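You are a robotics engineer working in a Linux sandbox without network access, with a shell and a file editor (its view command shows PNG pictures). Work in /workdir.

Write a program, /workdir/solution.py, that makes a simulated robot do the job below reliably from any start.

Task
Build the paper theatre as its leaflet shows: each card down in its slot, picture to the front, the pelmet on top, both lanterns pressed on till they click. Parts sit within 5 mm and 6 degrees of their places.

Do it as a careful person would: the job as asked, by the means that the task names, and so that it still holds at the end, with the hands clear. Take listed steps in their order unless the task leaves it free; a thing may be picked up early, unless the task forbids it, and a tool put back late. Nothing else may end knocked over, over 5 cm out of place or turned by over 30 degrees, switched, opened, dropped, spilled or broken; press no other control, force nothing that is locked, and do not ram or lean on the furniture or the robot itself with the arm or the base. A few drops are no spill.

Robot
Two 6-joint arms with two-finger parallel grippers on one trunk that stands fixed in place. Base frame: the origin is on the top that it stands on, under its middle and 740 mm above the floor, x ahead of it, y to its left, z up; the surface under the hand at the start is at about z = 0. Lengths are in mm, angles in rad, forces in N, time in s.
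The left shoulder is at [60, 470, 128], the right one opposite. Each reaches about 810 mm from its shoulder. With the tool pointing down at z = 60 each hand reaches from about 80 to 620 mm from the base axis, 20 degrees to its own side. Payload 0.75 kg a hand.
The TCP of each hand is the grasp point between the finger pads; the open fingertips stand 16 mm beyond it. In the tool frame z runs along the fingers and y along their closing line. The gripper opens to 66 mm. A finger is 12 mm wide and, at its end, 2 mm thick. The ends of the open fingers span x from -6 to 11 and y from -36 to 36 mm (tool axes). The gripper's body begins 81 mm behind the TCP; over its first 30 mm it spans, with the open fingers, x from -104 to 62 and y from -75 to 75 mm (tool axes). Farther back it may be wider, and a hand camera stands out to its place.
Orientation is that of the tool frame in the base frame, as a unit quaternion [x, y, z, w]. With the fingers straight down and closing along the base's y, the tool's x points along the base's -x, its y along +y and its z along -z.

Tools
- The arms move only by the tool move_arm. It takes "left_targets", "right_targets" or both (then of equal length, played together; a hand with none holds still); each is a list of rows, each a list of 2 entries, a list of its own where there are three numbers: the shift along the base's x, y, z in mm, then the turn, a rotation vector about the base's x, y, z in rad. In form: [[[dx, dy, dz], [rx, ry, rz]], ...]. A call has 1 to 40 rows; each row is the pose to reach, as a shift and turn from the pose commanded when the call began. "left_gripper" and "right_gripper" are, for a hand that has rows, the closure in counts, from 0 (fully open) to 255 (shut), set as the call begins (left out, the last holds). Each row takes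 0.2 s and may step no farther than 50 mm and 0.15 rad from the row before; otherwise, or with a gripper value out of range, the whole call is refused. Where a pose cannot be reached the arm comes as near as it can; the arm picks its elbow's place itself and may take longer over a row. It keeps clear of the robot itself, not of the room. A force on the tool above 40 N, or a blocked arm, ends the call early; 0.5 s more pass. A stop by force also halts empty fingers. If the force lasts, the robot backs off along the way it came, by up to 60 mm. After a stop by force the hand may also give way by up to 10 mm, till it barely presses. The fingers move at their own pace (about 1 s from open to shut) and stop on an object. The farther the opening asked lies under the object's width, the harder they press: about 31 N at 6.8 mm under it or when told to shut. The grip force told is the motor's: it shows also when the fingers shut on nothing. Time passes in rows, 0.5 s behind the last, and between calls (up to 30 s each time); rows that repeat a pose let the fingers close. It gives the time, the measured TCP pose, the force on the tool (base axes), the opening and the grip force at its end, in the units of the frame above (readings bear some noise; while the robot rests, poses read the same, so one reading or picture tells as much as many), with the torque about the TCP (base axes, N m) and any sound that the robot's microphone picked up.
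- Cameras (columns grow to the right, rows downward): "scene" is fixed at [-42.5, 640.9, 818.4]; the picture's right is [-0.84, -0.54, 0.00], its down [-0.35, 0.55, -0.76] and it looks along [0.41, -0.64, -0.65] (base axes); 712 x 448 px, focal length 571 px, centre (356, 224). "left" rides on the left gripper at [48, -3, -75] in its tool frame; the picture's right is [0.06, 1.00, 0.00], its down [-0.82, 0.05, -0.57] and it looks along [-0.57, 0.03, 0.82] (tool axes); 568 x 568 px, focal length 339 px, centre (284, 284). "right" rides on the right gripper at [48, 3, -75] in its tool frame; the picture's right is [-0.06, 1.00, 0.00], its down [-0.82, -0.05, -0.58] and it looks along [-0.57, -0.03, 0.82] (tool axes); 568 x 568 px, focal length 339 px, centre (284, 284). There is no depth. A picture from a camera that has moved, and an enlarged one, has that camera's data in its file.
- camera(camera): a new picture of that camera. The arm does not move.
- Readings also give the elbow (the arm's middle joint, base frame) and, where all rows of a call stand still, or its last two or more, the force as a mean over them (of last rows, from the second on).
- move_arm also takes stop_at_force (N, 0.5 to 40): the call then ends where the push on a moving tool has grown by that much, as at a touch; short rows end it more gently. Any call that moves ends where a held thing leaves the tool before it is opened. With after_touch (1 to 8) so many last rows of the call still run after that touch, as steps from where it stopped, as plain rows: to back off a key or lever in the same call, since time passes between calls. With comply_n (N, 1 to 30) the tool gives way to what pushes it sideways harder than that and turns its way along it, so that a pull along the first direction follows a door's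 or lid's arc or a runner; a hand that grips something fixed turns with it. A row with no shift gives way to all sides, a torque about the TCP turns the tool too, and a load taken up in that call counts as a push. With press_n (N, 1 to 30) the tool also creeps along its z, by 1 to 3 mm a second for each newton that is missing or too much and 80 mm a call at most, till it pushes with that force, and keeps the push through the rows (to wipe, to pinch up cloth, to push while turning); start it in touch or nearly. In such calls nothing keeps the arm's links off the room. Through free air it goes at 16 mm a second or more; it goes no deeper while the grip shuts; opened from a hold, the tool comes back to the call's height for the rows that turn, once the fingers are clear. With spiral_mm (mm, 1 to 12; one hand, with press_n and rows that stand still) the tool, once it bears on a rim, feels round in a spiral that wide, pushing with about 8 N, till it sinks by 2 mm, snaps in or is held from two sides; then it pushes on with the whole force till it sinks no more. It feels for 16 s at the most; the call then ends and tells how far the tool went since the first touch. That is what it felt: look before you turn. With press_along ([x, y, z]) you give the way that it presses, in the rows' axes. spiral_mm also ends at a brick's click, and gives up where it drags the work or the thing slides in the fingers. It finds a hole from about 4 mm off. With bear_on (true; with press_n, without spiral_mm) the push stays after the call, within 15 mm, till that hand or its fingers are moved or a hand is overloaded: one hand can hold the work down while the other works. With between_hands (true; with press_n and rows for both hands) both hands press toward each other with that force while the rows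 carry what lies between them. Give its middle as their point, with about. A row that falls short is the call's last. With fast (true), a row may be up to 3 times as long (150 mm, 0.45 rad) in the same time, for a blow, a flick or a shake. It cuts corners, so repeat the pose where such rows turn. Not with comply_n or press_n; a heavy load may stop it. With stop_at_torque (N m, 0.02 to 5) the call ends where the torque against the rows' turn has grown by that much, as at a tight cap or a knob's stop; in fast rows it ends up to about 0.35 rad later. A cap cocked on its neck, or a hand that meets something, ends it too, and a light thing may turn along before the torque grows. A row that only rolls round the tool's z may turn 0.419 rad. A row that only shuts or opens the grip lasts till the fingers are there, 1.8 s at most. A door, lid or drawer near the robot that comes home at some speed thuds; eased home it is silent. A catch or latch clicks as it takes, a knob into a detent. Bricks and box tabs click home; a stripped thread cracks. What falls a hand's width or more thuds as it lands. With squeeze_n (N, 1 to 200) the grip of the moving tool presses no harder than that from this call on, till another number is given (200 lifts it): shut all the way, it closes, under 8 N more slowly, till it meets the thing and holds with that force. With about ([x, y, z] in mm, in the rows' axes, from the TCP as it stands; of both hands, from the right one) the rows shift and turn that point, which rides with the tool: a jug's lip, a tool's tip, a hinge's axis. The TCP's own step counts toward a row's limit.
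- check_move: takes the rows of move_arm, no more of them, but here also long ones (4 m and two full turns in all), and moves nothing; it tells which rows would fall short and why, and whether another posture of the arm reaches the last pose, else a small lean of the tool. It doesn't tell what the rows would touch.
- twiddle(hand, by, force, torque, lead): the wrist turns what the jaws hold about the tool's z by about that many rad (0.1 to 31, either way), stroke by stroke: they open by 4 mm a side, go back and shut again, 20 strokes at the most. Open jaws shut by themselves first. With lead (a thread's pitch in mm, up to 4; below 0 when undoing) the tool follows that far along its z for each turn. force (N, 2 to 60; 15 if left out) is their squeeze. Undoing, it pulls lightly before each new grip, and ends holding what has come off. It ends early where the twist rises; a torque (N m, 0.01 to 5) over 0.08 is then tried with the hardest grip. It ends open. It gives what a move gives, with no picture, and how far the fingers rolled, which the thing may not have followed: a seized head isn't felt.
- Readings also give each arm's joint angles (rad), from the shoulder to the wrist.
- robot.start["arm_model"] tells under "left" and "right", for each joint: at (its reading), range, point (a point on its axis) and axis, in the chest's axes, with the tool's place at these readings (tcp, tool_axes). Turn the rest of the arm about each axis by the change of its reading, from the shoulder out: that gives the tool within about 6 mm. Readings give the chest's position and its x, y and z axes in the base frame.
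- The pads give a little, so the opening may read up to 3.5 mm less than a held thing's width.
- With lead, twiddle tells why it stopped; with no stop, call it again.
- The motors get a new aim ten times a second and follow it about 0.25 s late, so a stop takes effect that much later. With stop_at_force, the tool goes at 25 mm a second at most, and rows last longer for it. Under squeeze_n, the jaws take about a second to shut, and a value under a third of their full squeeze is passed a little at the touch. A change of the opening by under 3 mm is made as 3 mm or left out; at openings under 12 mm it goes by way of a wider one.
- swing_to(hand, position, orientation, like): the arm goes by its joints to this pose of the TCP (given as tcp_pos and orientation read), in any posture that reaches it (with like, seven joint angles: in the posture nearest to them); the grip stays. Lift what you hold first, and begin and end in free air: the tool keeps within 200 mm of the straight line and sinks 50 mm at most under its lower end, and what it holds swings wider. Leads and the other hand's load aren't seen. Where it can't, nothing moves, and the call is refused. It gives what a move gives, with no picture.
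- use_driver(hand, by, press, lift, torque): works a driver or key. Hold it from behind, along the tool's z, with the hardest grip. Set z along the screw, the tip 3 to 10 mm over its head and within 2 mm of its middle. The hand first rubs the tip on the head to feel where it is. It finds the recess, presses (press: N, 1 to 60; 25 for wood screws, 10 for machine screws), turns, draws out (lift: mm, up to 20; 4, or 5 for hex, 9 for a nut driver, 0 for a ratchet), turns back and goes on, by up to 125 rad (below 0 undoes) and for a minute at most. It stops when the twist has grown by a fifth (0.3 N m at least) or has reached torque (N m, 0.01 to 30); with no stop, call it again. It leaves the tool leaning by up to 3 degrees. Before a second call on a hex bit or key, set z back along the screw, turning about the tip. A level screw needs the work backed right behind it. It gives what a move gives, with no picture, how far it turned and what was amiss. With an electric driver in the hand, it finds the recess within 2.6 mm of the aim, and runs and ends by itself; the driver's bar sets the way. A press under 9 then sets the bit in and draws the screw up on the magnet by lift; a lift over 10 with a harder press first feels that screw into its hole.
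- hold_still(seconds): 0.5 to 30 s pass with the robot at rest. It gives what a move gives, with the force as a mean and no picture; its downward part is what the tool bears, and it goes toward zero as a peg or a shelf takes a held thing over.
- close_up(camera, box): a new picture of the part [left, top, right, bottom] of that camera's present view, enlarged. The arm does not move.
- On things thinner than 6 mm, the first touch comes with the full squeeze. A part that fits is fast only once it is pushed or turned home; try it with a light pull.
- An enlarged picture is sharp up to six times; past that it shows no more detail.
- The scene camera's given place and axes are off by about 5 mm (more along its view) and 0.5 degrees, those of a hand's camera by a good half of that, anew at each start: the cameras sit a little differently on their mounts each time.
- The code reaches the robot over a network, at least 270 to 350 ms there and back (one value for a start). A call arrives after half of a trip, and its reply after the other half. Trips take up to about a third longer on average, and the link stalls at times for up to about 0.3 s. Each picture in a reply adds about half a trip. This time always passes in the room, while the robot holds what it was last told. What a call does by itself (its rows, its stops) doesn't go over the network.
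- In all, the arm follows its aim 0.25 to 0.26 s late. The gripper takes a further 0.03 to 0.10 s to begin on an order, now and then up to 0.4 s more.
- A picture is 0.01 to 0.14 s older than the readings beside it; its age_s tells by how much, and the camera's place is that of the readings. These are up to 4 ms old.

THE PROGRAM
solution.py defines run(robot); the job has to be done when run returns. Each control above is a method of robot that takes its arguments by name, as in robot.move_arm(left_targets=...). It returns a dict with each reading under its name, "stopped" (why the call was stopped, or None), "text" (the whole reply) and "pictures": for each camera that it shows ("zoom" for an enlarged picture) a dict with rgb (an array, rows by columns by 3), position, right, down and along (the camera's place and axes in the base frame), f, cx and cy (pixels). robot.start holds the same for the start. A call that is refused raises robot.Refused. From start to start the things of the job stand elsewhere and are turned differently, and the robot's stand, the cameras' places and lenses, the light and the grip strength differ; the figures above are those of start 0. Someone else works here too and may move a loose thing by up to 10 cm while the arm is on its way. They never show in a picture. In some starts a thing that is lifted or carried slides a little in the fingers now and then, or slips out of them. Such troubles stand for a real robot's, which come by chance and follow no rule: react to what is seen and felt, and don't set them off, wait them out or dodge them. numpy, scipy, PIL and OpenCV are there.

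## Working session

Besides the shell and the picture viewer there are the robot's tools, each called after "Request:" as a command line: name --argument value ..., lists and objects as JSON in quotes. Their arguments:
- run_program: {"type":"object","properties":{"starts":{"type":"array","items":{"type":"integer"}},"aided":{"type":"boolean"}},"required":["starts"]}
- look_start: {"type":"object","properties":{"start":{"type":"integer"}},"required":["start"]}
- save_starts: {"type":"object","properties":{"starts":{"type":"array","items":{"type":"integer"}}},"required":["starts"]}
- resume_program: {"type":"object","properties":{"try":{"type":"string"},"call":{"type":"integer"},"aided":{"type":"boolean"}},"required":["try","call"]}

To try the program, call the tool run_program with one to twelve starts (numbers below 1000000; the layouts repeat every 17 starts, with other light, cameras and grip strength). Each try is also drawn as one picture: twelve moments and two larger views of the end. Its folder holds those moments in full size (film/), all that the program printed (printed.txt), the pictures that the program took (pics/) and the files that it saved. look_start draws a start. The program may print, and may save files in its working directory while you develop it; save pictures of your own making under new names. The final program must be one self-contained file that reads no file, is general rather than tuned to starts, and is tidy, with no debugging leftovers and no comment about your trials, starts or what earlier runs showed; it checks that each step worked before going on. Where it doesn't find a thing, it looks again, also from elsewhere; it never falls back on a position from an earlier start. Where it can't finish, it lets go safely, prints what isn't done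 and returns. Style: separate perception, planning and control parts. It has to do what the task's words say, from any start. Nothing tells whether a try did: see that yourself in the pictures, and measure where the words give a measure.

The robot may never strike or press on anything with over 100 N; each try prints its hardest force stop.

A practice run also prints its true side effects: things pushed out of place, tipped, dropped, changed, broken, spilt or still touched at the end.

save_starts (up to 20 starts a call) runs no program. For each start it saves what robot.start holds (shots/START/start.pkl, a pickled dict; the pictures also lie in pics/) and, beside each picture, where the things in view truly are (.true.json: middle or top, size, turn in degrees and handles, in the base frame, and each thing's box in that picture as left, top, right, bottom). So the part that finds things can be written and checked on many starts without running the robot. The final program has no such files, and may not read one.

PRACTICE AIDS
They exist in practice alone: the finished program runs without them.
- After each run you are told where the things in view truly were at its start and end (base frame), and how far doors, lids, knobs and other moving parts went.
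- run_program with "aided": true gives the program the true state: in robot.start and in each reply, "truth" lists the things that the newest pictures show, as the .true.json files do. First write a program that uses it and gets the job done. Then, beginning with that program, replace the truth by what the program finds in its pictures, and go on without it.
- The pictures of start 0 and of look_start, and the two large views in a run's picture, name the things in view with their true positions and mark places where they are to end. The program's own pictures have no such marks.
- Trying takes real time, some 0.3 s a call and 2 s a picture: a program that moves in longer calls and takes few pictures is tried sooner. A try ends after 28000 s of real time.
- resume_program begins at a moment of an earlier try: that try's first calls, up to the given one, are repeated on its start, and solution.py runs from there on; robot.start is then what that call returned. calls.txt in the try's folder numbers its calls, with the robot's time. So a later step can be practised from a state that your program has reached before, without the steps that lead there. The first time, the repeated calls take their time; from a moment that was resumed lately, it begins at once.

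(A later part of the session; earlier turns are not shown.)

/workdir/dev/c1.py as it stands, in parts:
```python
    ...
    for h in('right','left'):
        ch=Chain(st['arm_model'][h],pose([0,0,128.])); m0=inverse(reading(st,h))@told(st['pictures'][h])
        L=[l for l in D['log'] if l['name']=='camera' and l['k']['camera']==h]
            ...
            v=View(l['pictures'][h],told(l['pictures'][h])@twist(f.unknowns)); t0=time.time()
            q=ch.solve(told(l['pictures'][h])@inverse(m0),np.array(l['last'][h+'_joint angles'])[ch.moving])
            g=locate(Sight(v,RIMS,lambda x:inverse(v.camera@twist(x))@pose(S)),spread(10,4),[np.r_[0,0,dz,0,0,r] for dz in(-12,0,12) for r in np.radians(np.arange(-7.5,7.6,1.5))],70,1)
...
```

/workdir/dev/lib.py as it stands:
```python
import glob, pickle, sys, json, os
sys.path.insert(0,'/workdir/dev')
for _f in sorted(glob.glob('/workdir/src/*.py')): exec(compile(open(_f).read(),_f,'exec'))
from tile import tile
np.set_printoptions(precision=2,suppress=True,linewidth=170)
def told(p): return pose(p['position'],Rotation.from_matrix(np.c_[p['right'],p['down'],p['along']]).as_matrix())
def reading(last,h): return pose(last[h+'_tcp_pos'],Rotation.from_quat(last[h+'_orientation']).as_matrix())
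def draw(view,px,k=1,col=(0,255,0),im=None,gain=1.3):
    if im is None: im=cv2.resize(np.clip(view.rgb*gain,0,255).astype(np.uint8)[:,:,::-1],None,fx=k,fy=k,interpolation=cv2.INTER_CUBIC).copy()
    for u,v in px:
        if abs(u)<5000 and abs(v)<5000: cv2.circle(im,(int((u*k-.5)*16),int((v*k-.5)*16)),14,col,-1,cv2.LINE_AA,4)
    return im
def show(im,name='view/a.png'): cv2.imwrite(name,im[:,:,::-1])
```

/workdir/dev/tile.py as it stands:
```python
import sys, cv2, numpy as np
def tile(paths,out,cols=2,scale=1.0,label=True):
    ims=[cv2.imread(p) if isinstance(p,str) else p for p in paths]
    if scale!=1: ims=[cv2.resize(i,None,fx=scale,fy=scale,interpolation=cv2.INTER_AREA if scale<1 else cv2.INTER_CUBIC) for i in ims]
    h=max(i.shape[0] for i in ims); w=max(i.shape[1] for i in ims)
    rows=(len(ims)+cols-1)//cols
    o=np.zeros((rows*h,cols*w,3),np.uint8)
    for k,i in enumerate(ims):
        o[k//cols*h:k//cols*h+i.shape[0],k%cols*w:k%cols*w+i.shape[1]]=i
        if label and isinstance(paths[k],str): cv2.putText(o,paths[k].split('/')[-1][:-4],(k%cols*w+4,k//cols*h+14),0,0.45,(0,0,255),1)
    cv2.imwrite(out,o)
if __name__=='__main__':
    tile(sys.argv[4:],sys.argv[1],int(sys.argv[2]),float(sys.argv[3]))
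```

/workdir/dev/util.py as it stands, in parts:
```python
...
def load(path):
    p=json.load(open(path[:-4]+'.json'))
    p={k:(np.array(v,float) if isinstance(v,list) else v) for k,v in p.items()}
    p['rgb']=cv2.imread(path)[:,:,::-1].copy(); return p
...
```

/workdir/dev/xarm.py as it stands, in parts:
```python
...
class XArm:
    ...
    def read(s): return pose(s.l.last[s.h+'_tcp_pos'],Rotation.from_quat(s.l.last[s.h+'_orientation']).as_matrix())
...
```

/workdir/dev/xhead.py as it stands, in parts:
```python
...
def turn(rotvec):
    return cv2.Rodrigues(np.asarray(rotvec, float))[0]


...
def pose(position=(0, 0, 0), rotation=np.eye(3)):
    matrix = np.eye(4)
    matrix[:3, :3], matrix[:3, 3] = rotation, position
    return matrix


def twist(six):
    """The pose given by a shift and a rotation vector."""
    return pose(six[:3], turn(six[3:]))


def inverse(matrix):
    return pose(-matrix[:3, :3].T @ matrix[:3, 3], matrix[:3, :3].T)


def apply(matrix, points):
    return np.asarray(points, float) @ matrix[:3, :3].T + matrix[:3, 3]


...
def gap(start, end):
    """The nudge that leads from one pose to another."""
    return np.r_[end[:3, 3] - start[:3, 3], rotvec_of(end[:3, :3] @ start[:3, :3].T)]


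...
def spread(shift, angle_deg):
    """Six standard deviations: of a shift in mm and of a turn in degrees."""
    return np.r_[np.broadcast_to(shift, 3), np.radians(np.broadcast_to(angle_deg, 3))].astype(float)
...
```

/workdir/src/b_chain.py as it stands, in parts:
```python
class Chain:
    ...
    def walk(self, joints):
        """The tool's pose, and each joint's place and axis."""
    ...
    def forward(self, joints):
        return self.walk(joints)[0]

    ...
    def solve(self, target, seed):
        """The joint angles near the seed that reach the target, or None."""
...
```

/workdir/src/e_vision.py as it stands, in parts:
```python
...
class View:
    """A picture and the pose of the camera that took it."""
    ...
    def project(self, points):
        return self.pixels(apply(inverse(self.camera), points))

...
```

```bash
cd /workdir && cat > dev/c2.py <<'E'
exec(open('dev/lib.py').read())
OUT=pickle.load(open('dev/c1.pkl','rb'))
def grav(ch,q):
    T,P,A=ch.walk(q)
    ms=[(apply(T,[-10,0,-110]),0.9,6),(P[4]*.6+P[2]*.4,0.7,3),(P[2]*.7+P[1]*.3,0.8,2)]
    return np.array([sum(m*9.81*np.cross(c-P[j],-Z)@A[j]/1000 for c,m,n in ms if j<n) for j in range(6)])
rng=np.random.default_rng(0)
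for key,(ch,m0,mount,rows) in OUT.items():
    G=[grav(ch,r[0]) for r in rows]; Wt=[np.linalg.cholesky(np.linalg.inv(r[2]*.1+np.diag(spread(.1,.02)**2))).T for r in rows]
    def tool(x,i): return twist(x[6:12])@ch.forward(rows[i][0]+x[:6]+x[12:18]*G[i])
    def fit(idx,sp):
        def res(y):
            x=y*sp
            return np.r_[np.concatenate([Wt[i]@gap(np.eye(4),inverse(rows[i][1])@tool(x,i)@mount@twist(x[18:])) for i in idx]),y]
        s=least_squares(res,np.zeros(24)); return s.x*sp,s.cost
    def err(x,i):
        c=tool(x,i)@mount@twist(x[18:]); p=apply(mount@twist(x[18:])@inverse(mount),[0,0,0])
        P=pose([0,0,100]); return gap(rows[i][1]@inverse(mount)@P,c@inverse(mount)@P)
    N=len(rows)
    for name,sp in(('12',np.r_[[.07]*6,spread(3,.6),[0]*12]),('+flex',np.r_[[.07]*6,spread(3,.6),[.02]*6,[0]*6]),('+mount',np.r_[[.07]*6,spread(3,.6),[0]*6,spread(1,.3)]),('all',np.r_[[.07]*6,spread(3,.6),[.02]*6,spread(1,.3)])):
        x,c=fit(range(N),sp); e=np.array([err(x,i) for i in range(N)])*np.r_[1,1,1,[57.3]*3]
        x2,_=fit([0,6,12,15,19,24,28],sp); e2=np.array([err(x2,i) for i in range(N)])*np.r_[1,1,1,[57.3]*3]
        print(key,name,round(c/N*2/6,2),'rms',np.sqrt((e**2).mean(0)),'cv',np.sqrt((e2**2).mean(0)))
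    print('    off',np.degrees(x[:6]),'base',x[6:9],np.degrees(x[9:12]),'flex',np.degrees(x[12:18]),'mount',x[18:21],np.degrees(x[21:]))
E
time python3 dev/c2.py
```

```text
('005_start12', 'right') 12 26.45 rms [0.54 1.33 0.46 0.15 0.18 0.05] cv [0.53 1.37 0.52 0.16 0.18 0.1 ]
('005_start12', 'right') +flex 21.33 rms [0.69 1.07 0.36 0.1  0.21 0.05] cv [0.74 1.14 0.55 0.12 0.22 0.09]
('005_start12', 'right') +mount 1.31 rms [0.18 0.14 0.2  0.07 0.09 0.03] cv [0.25 0.15 0.21 0.08 0.09 0.03]
('005_start12', 'right') all 1.23 rms [0.18 0.14 0.19 0.07 0.08 0.02] cv [0.26 0.17 0.22 0.08 0.08 0.03]
    off [-0.58  0.24 -0.51  2.58 -0.61  1.89] base [-0.15 -3.16  3.5 ] [ 0.39 -0.01 -0.19] flex [-0.    0.    0.13  0.06 -0.07 -0.66] mount [ 0.83 -1.46 -0.91] [-0.11  0.25  0.12]
('005_start12', 'left') 12 8.91 rms [0.65 0.4  0.3  0.14 0.12 0.05] cv [0.7  0.4  0.3  0.14 0.12 0.05]
('005_start12', 'left') +flex 7.97 rms [0.6  0.37 0.27 0.14 0.14 0.05] cv [0.62 0.35 0.27 0.14 0.15 0.05]
('005_start12', 'left') +mount 2.13 rms [0.18 0.21 0.25 0.11 0.08 0.05] cv [0.25 0.22 0.25 0.11 0.08 0.05]
('005_start12', 'left') all 1.85 rms [0.17 0.18 0.24 0.1  0.08 0.04] cv [0.22 0.21 0.28 0.11 0.08 0.04]
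    off [-1.36  0.55 -0.31  2.69  1.91  1.8 ] base [2.38 2.29 1.67] [-0.6  -0.56 -0.65] flex [-0.    0.03  0.05  0.03 -0.24 -1.24] mount [ 0.62 -1.16 -0.9 ] [-0.15 -0.05 -0.11]
('005_start10', 'right') 12 3.16 rms [0.17 0.17 0.21 0.16 0.08 0.04] cv [0.2  0.19 0.26 0.16 0.09 0.03]
('005_start10', 'right') +flex 2.91 rms [0.19 0.17 0.22 0.15 0.08 0.04] cv [0.25 0.25 0.28 0.14 0.09 0.04]
('005_start10', 'right') +mount 0.94 rms [0.14 0.11 0.17 0.06 0.07 0.02] cv [0.19 0.13 0.19 0.06 0.09 0.02]
('005_start10', 'right') all 0.92 rms [0.15 0.11 0.17 0.06 0.07 0.02] cv [0.21 0.14 0.18 0.06 0.08 0.02]
    off [-0.67  0.61 -0.2   0.07  2.4  -1.78] base [ 2.13 -0.11  0.81] [ 0.24 -0.43  0.68] flex [-0.    0.01  0.02 -0.01 -0.09  0.13] mount [-0.72  0.16  0.4 ] [0.07 0.16 0.17]
('005_start10', 'left') 12 4.43 rms [0.37 0.32 0.3  0.15 0.13 0.06] cv [0.37 0.35 0.31 0.15 0.11 0.07]
('005_start10', 'left') +flex 3.74 rms [0.29 0.31 0.29 0.14 0.13 0.06] cv [0.3  0.34 0.34 0.13 0.11 0.06]
('005_start10', 'left') +mount 2.08 rms [0.22 0.24 0.24 0.15 0.12 0.05] cv [0.2  0.26 0.27 0.16 0.1  0.05]
('005_start10', 'left') all 1.82 rms [0.19 0.22 0.24 0.13 0.12 0.04] cv [0.17 0.24 0.3  0.14 0.1  0.04]
    off [-1.13 -0.87 -0.44  2.16  2.48 -5.  ] base [ 1.82  1.03 -2.45] [-0.23  0.32 -0.53] flex [-0.    0.04  0.04 -0.02 -0.17 -1.54] mount [ 0.76 -0.51 -0.12] [ 0.03 -0.1  -0.11]
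real	0m12.816s
user	0m12.941s
sys	0m0.036s
```

```bash
cd /workdir
cat > dev/cal12.py <<'E'
exec(open('dev/lib.py').read())
OUT=pickle.load(open('dev/c1.pkl','rb')); CAL={}
for h in('right','left'):
    ch,m0,mount,rows=OUT['005_start12',h]
    Wt=[np.linalg.cholesky(np.linalg.inv(r[2]*.1+np.diag(spread(.1,.02)**2))).T for r in rows]
    sp=np.r_[[.07]*6,spread(3,.6),spread(1.5,.3)]
    def tool(x,q,ch=ch): return twist(x[6:12])@ch.forward(q+x[:6])@twist(x[12:])
    x=least_squares(lambda y:np.r_[np.concatenate([w@gap(np.eye(4),inverse(r[1])@tool(y*sp,r[0])@mount) for r,w in zip(rows,Wt)]),y],np.zeros(18)).x*sp
    CAL[h]=(ch,m0,mount,x,tool)
def truecam(l):
    h=l['k']['camera']; ch,m0,mount,x,tool=CAL[h]; p=list(l['pictures'].values())[0]
    q=ch.solve(told(p)@inverse(m0),np.array(l['last'][h+'_joint angles'])[ch.moving])
    return View(p,tool(x,q)@mount)
def rect2(v,T,y0,y1,z0,z1,s,x=-1.5):
    a,b=np.meshgrid(y1-(np.arange(int((y1-y0)*s))+.5)/s,z1-(np.arange(int((z1-z0)*s))+.5)/s)
    q=(v.project(apply(T,np.stack([a*0+x,a,b],-1)))-.5).astype(np.float32)
    return np.clip(cv2.remap(v.rgb,q,None,cv2.INTER_CUBIC)*1.5,0,255).astype(np.uint8)
def gridded(im,y1,z1,s,step=5):
    im=im.copy(); o=im.copy(); H,W=im.shape[:2]
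    for y in range(int(np.floor(y1/step))*step,int(y1-W/s),-step):
        u=int(round((y1-y)*s)); cv2.line(o,(u,0),(u,H),(0,255,255) if y else (255,255,255))
    for z in range(int(np.floor(z1/step))*step,int(z1-H/s),-step):
        u=int(round((z1-z)*s)); cv2.line(o,(0,u),(W,u),(0,255,255) if z else (255,255,255))
    im=cv2.addWeighted(im,.72,o,.28,0)
    for y in range(int(np.floor(y1/10))*10,int(y1-W/s),-10): cv2.putText(im,str(y),(int((y1-y)*s)-9,H-3),0,.4,(0,0,255))
    for z in range(int(np.floor(z1/10))*10,int(z1-H/s),-10): cv2.putText(im,str(z),(1,int((z1-z)*s)+4),0,.4,(0,0,255))
    return im
def row(ims):
    h=max(i.shape[0] for i in ims); return np.hstack([np.pad(i,((h-i.shape[0],0),(0,4),(0,0))) for i in ims])
def col(rs):
    w=max(r.shape[1] for r in rs); return np.vstack([np.pad(r,((0,4),(0,w-r.shape[1]),(0,0))) for r in rs])
def rackpose(x,y,lean=0): return pose([x,y,10],turn([0,lean,0]))@pose([0,0,6])
E
cat > dev/p1.py <<'E'
exec(open('dev/cal12.py').read())
D=pickle.load(open('runs/008_start12/log.pkl','rb'))['log']
def card(i,x,y,W,H,lean=0,s=8): return gridded(rect2(truecam(D[i]),rackpose(x,y,lean),-W,W,-5,H,s),W,H,s)
show(row([card(14,339,-278,23,126,-.033),card(16,339,-348,26,126,-.033),card(18,404,-343,28,126,-.033),card(19,404,-273,28,126,.033)]),'view/a.png')
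show(row([card(49,284,58,23,74,0,11),card(50,284,198,23,74,0,11),card(59,284,128,23,74,0,11)]),'view/b.png')
E
python3 dev/p1.py
```

```text
(no output)
```

View /workdir/view/a.png

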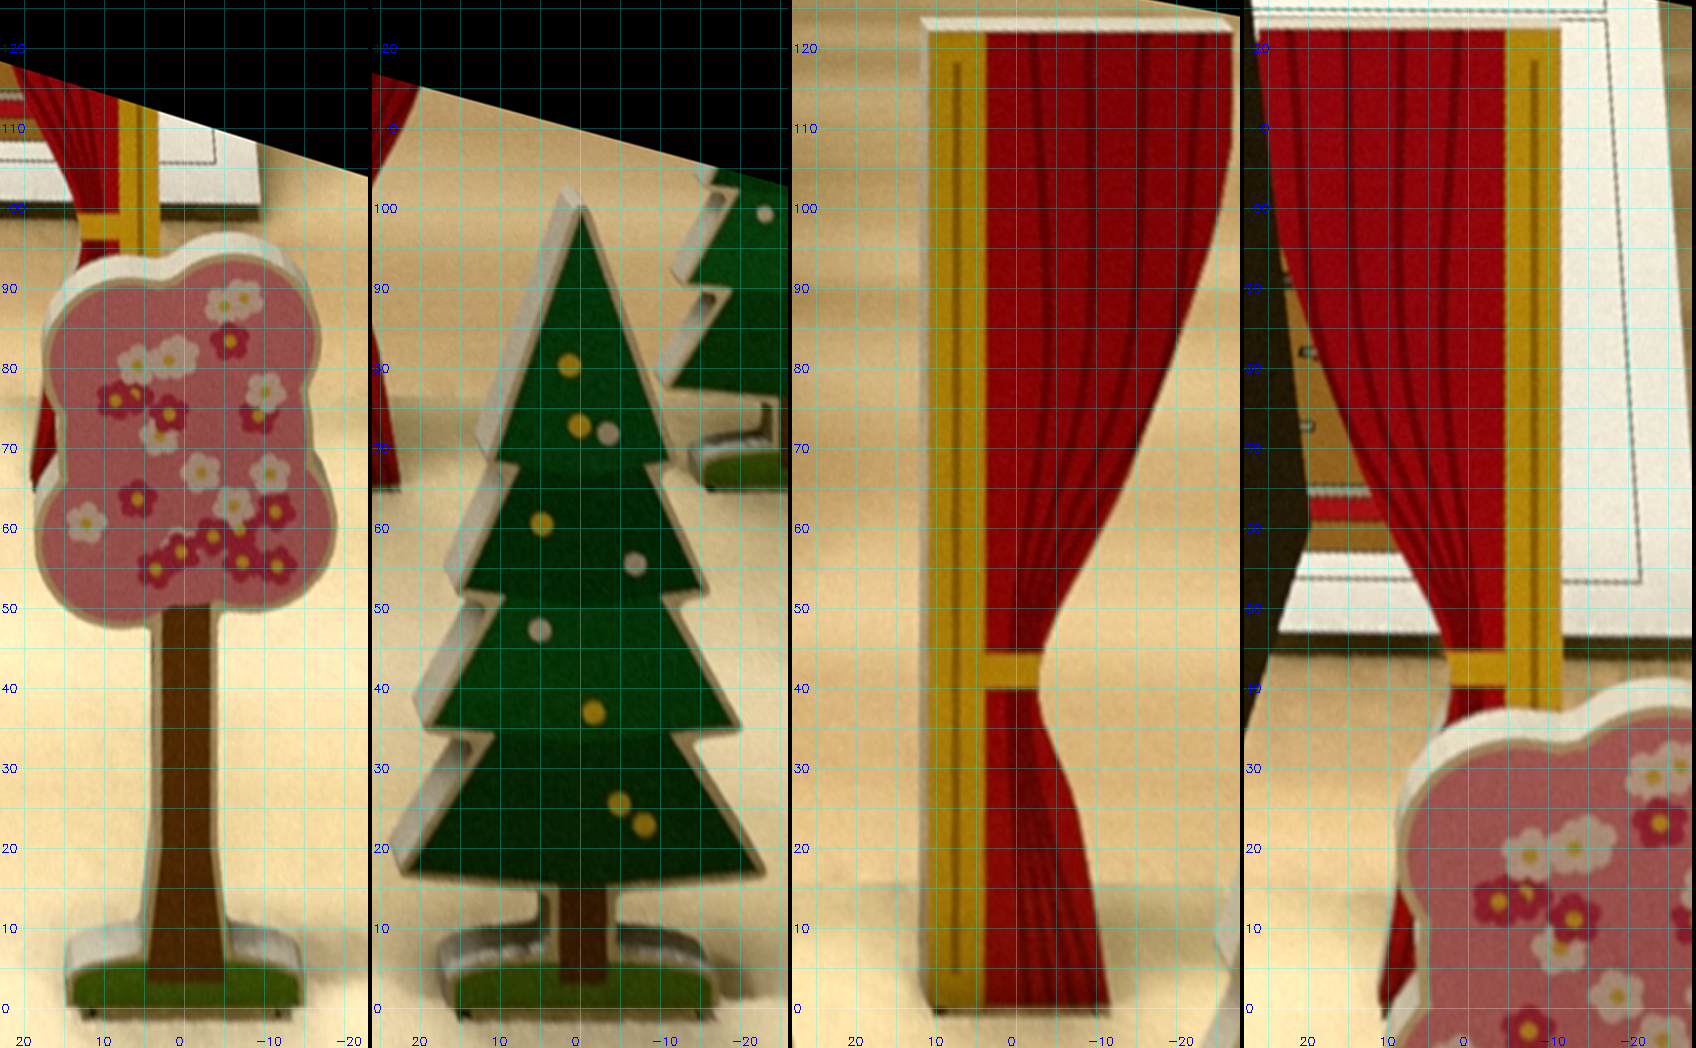

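View /workdir/view/b.png

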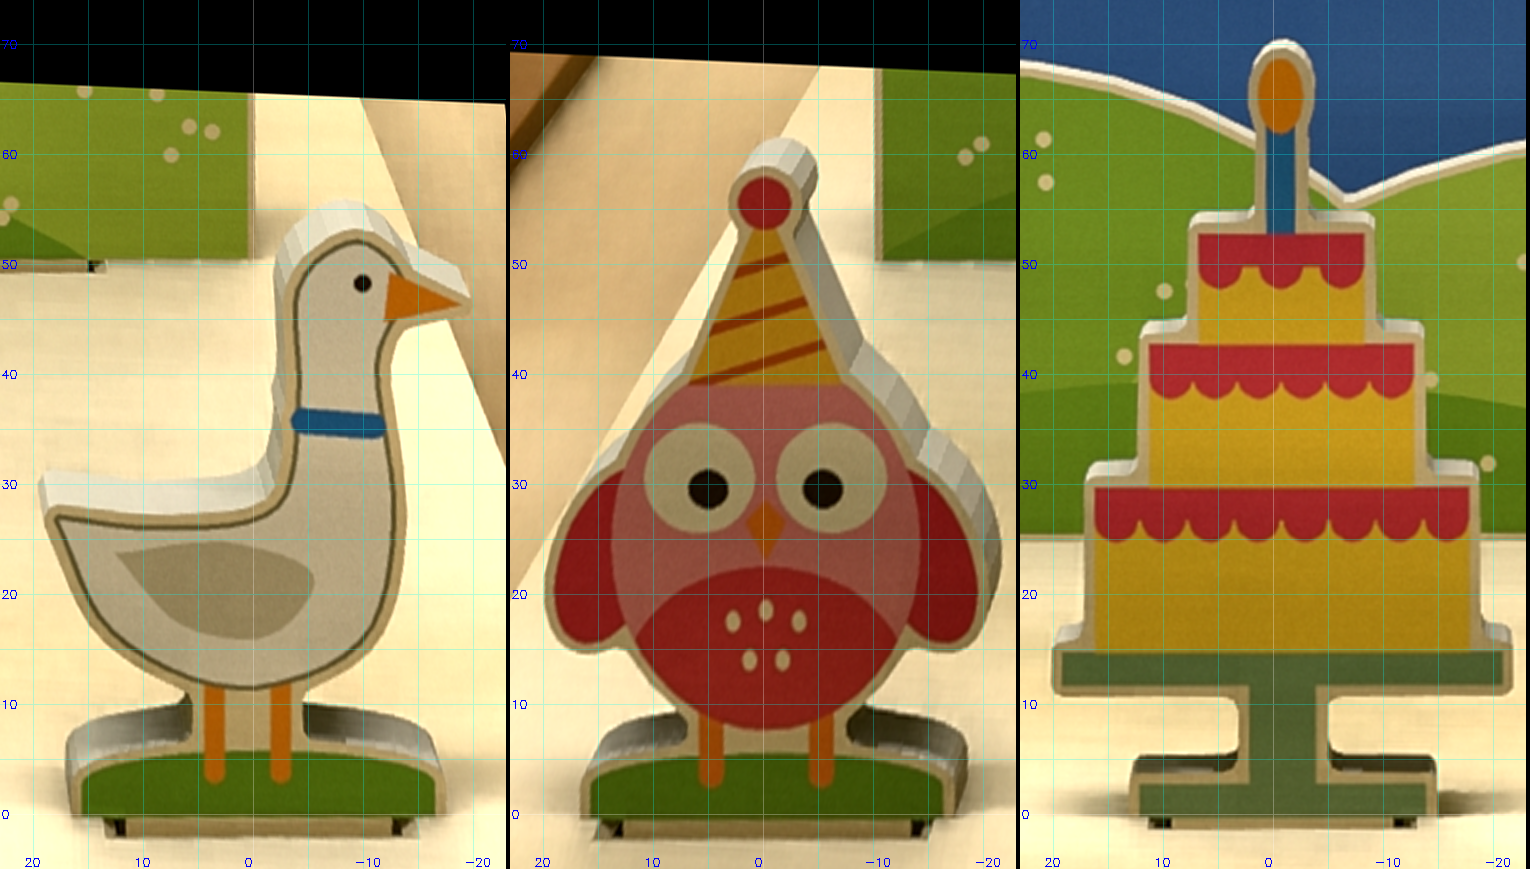

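```bash
cd /workdir && cat > dev/p2.py <<'E'
exec(open('dev/cal12.py').read())
D=pickle.load(open('runs/008_start12/log.pkl','rb'))['log']
def card(i,x,y,W,H,lean=0,s=8,xx=-1.5): return gridded(rect2(truecam(D[i]),rackpose(x,y,lean),-W,W,-5,H,s,xx),W,H,s)
show(col([card(52,339,128,92,60),card(56,234,128,62,26,0,12),card(25,284,-348,104,36,0,7.5,-5.5)]),'view/a.png')
show(col([card(53,404,128,92,124,.033,6),row([card(15,339,-418,23,100,.033,4),card(4,339,-418,23,100,.033,4),card(3,339,-278,23,100,-.033,4),card(17,404,-423,26,104,-.033,4)])]),'view/b.png')
E
python3 dev/p2.py
```

```text
(no output)
```

View /workdir/view/a.png

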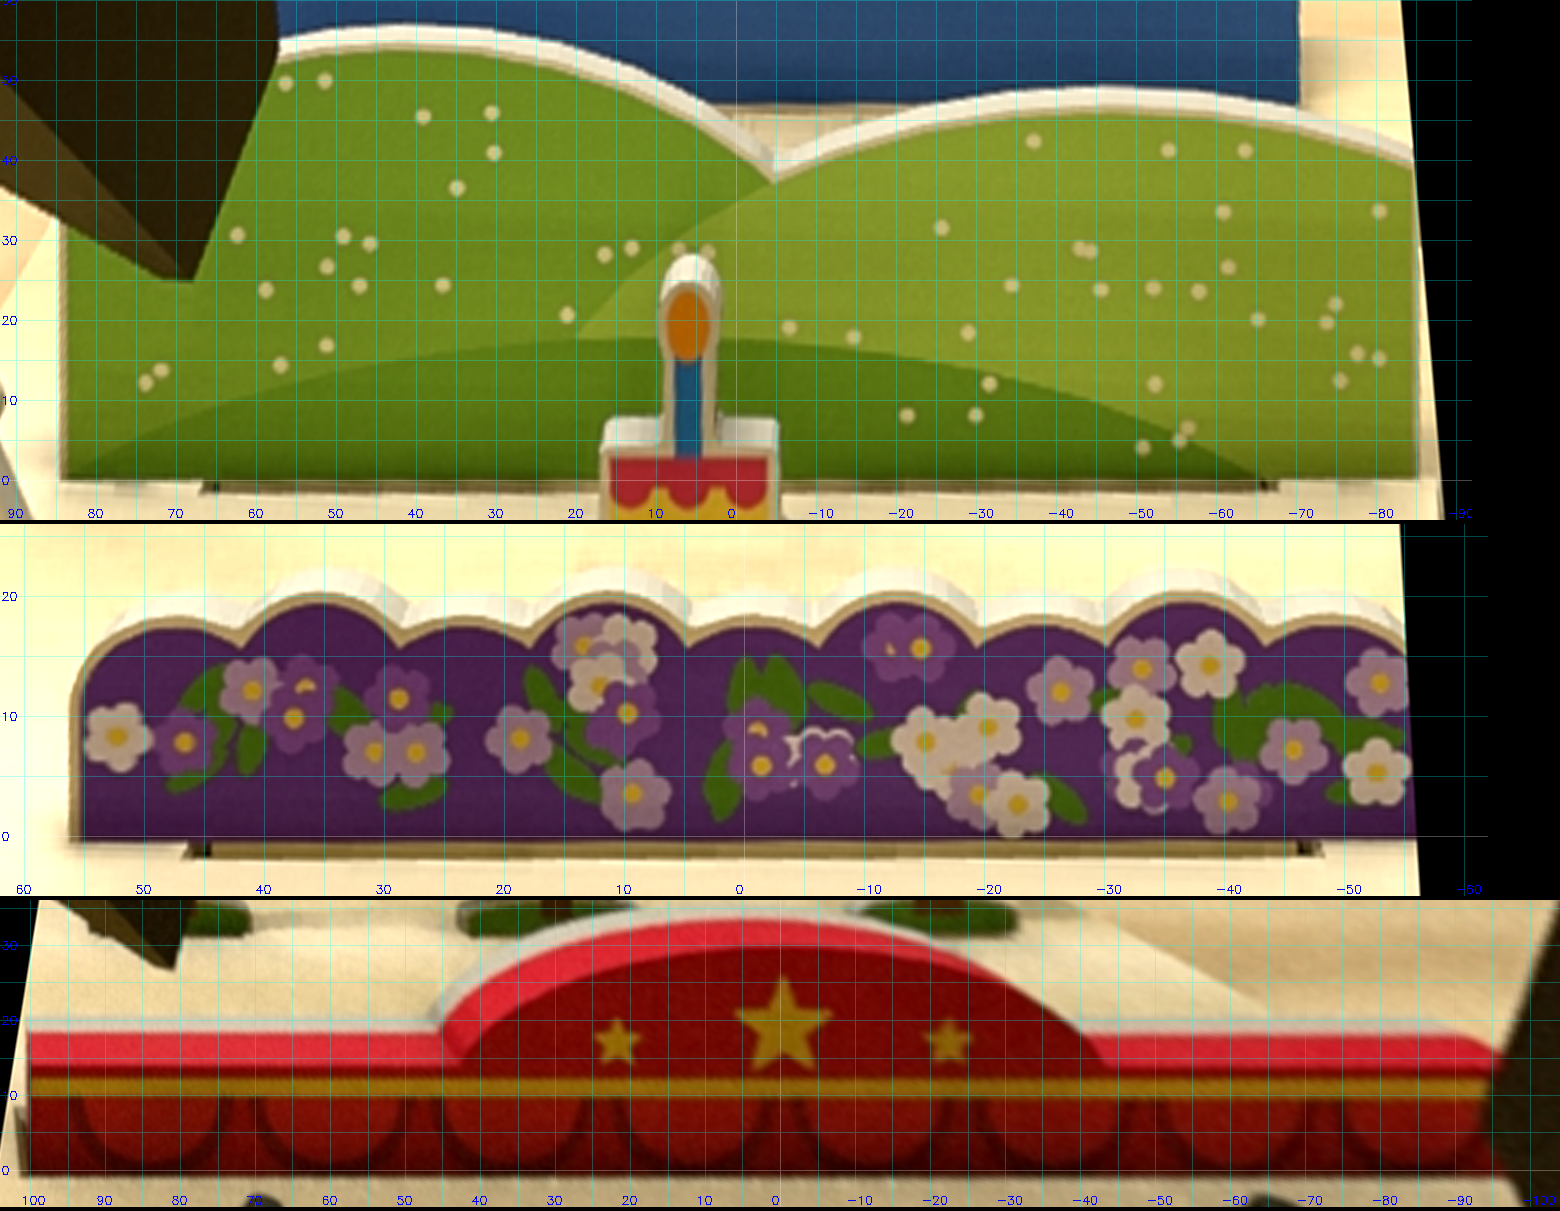

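View /workdir/view/b.png

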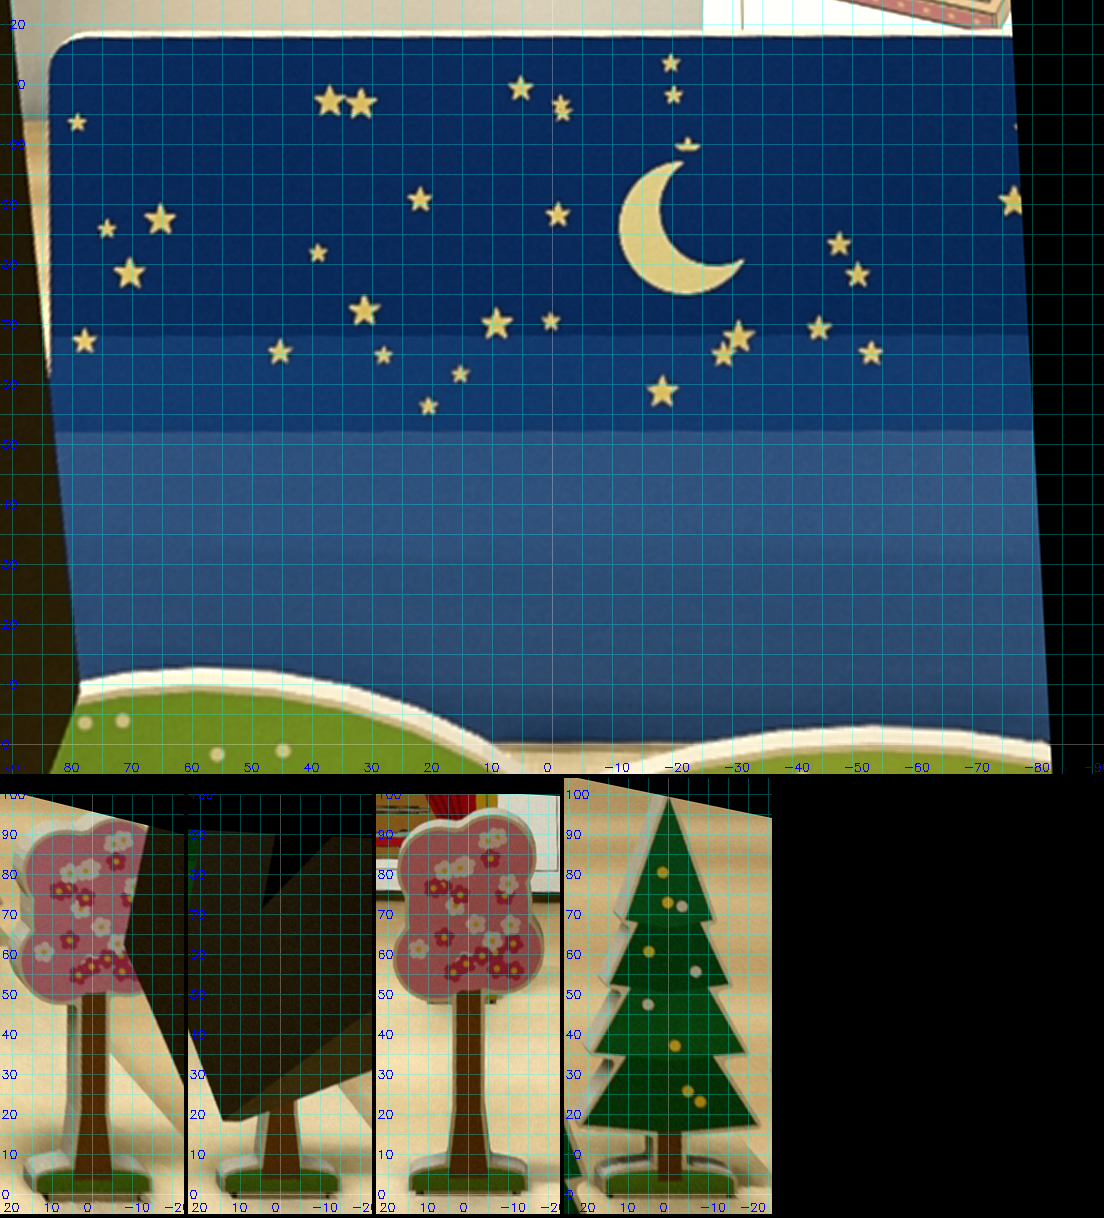

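```bash
cd /workdir && python3 - <<'E'
import json,glob,collections,pickle
c=collections.Counter(); ex={}
for f in glob.glob('shots/*/pics/*.true.json'):
    for t in json.load(open(f))['things']: c[t['name']]+=1; ex[t['name']]=t
for k,v in c.items(): print(v,k,ex[k].get('centre'),ex[k].get('size'))
for s in range(17):
    T={}
    for f in glob.glob(f'shots/{s}/pics/*.true.json'):
        for t in json.load(open(f))['things']: T[t['name'],tuple(t.get('centre',()))]=t
    print(s,[t['centre'] for t in T.values() if t['name']=='red pelmet'],[(t['centre'],t['yaw'],t['tilt']) for t in T.values() if 'lantern' in t['name']],[(t['centre'][0],t['centre'][1]) for t in T.values() if 'curtain' in t['name']])
D=pickle.load(open('runs/008_start12/log.pkl','rb'))['log']
print(D[3]['text'][:900]); print(D[3]['pictures']['zoom']['rgb'].shape)
print(D[1]['text'][:1200])
E
df -h /workdir | tail -1; du -sh runs; head -30 runs/008_start12/calls.txt; ls runs/008_start12
```

```text
51 flower bed card [234.0, 128.0, 21.0] [114.0, 3.0, 33.0]
51 goose card [284.0, 58.0, 37.0] [39.0, 3.0, 65.0]
48 owl card [284.0, 198.0, 40.0] [39.0, 3.0, 72.0]
51 cake card [284.0, 128.0, 45.0] [42.0, 3.0, 82.0]
51 hills card [339.0, 128.0, 37.0] [170.0, 3.0, 67.0]
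51 night sky card [406.0, 128.0, 69.0] [168.0, 3.0, 130.0]
102 blossom tree card [341.0, -418.0, 57.0] [38.0, 3.0, 106.0]
102 fir tree card [403.0, -423.0, 60.0] [45.0, 3.0, 112.0]
102 curtain card [406.0, -265.0, 71.0] [38.0, 3.0, 134.0]
51 red pelmet [284.0, -348.0, 25.0] [200.0, 11.0, 42.0]
96 yellow lantern [250.0, -391.0, 27.0] [16.0, 16.0, 21.0]
21 theatre stage [299.0, -110.0, 15.0] [206.0, 150.0, 30.0]
9 theatre leaflet [600.0, 8.0, 133.0] [420.0, 193.0, 265.0]
21 spacer strip [362.0, 450.0, 15.0] [20.0, 58.0, 4.0]
3 green album page [350.0, 395.0, 16.0] [126.0, 58.0, 6.0]
3 paper rosette [224.0, 365.0, 11.0] [32.0, 32.0, 10.0]
3 album leaflet [563.0, 500.0, 133.0] [420.0, 193.0, 265.0]
0 [[284.0, -348.0, 25.0]] [([250.0, -316.0, 27.0], -82.0, 0), ([245.0, -402.0, 24.0], 172.0, 90)] [(402.0, -350.0), (406.0, -265.0)]
1 [[284.0, -348.0, 25.0]] [([234.0, -327.0, 27.0], -102.0, 0), ([250.0, -391.0, 27.0], -97.0, 0)] [(402.0, -350.0), (406.0, -265.0)]
2 [[284.0, -298.0, 25.0]] [([223.0, -253.0, 24.0], -69.0, 90), ([234.0, -376.0, 27.0], -82.0, 0)] [(402.0, -300.0), (406.0, -215.0)]
3 [[234.0, -348.0, 25.0]] [([190.0, -290.0, 27.0], -98.0, 0), ([193.0, -354.0, 27.0], -86.0, 0)] [(352.0, -350.0), (356.0, -265.0)]
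4 [[234.0, -398.0, 25.0]] [([187.0, -350.0, 27.0], -111.0, 0), ([188.0, -436.0, 24.0], 177.0, 90)] [(352.0, -400.0), (356.0, -315.0)]
5 [[234.0, -298.0, 25.0]] [([190.0, -292.0, 27.0], -97.0, 0), ([194.0, -351.0, 27.0], -102.0, 0)] [(352.0, -300.0), (356.0, -215.0)]
6 [[284.0, -398.0, 25.0]] [([236.0, -361.0, 27.0], -95.0, 0), ([241.0, -460.0, 27.0], -109.0, 0)] [(402.0, -400.0), (406.0, -315.0)]
7 [[284.0, -298.0, 25.0]] [([247.0, -284.0, 27.0], -101.0, 0), ([232.0, -362.0, 27.0], -85.0, 0)] [(402.0, -300.0), (406.0, -215.0)]
8 [[284.0, -298.0, 25.0]] [([229.0, -245.0, 27.0], -100.0, 0), ([229.0, -320.0, 27.0], -92.0, 0)] [(402.0, -301.0), (406.0, -215.0)]
9 [[234.0, -348.0, 25.0]] [([195.0, -324.0, 27.0], -85.0, 0), ([181.0, -382.0, 24.0], -97.0, 90)] [(352.0, -350.0), (356.0, -265.0)]
10 [[234.0, -298.0, 25.0]] [([189.0, -226.0, 27.0], -105.0, 0), ([183.0, -326.0, 24.0], 149.0, 90)] [(352.0, -301.0), (356.0, -215.0)]
11 [[284.0, -348.0, 25.0]] [([248.0, -300.0, 24.0], -86.0, 90), ([249.0, -356.0, 27.0], -88.0, 0)] [(402.0, -351.0), (406.0, -265.0)]
12 [[284.0, -348.0, 25.0]] [([244.0, -270.0, 27.0], -101.0, 0), ([244.0, -376.0, 27.0], -86.0, 0)] [(402.0, -351.0), (406.0, -265.0)]
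13 [[234.0, -348.0, 25.0]] [([179.0, -270.0, 27.0], -95.0, 0), ([188.0, -366.0, 27.0], -96.0, 0)] [(352.0, -350.0), (356.0, -265.0)]
14 [[284.0, -348.0, 25.0]] [([236.0, -318.0, 24.0], 106.0, 90), ([243.0, -383.0, 27.0], -85.0, 0)] [(402.0, -351.0), (406.0, -265.0)]
15 [[284.0, -348.0, 25.0]] [([231.0, -317.0, 24.0], -64.0, 90), ([243.0, -381.0, 27.0], -114.0, 0)] [(402.0, -351.0), (406.0, -265.0)]
16 [[284.0, -298.0, 25.0]] [] [(402.0, -300.0), (406.0, -215.0)]
3.42 times; it has an f, cx and cy of its own
(568, 568, 3)
clock: 4.4
left_tcp_pos: [304.0, 329.6, 297.8]
left_orientation: [-0.001, 1.0, 0.006, -0.004]
left_contact_force: [7.4, -3.4, 3.5]
left_mean force: [7.46, -3.37, 2.85]
left_moment: [-0.08, 0.06, -0.02]
left_gripper_width: 65.9
left_gripper_force: 0.1
left_joint angles: [0.527, -0.227, 0.0, 1.583, -0.007, 1.798, 0.527]
left_elbow: [52.0, 474.9, 433.9]
right_tcp_pos: [188.0, -289.7, 187.2]
right_orientation: [-0.032, 0.97, -0.012, 0.242]
right_contact_force: [4.0, 8.5, 3.3]
right_mean force: [3.19, 9.2, 3.17]
right_moment: [0.3, 0.11, 0.14]
right_gripper_width: 65.9
right_gripper_force: 0.1
right_joint angles: [1.386, -0.567, 0.0, 2.304, -0.496, 1.346, 1.417]
right_elbow: [39.9, -579.1, 413.0]
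right joints allow a turn about the tool's z of: [1.571, -4.363]
chest position: [0.0, 0.0, 127.9]
chest axes: [[1.0, 0.0, 0.0], [0.0, 1.0, 0.0], [0.0, 0.0, 1.0]]
/dev/vda        252G  1.8G   80G   3% /
336M	runs
1 1.7 s move_arm
2 4.4 s move_arm
3 4.7 s camera
4 5.3 s close_up
5 5.8 s close_up
6 6.4 s close_up
7 6.9 s close_up
8 7.5 s close_up
9 8.0 s close_up
10 8.5 s close_up
11 9.1 s close_up
12 9.6 s close_up
13 11.8 s move_arm
14 12.2 s camera
15 12.7 s close_up
16 13.3 s close_up
17 13.8 s close_up
18 14.4 s close_up
19 14.9 s close_up
20 15.5 s close_up
21 16.0 s close_up
22 16.6 s close_up
23 17.1 s close_up
24 19.3 s move_arm
25 19.7 s camera
26 20.2 s close_up
27 20.7 s close_up
28 21.3 s close_up
29 23.7 s move_arm
30 25.8 s move_arm
calls.txt
film
film.png
log.pkl
pics
printed.txt
solution.py
```

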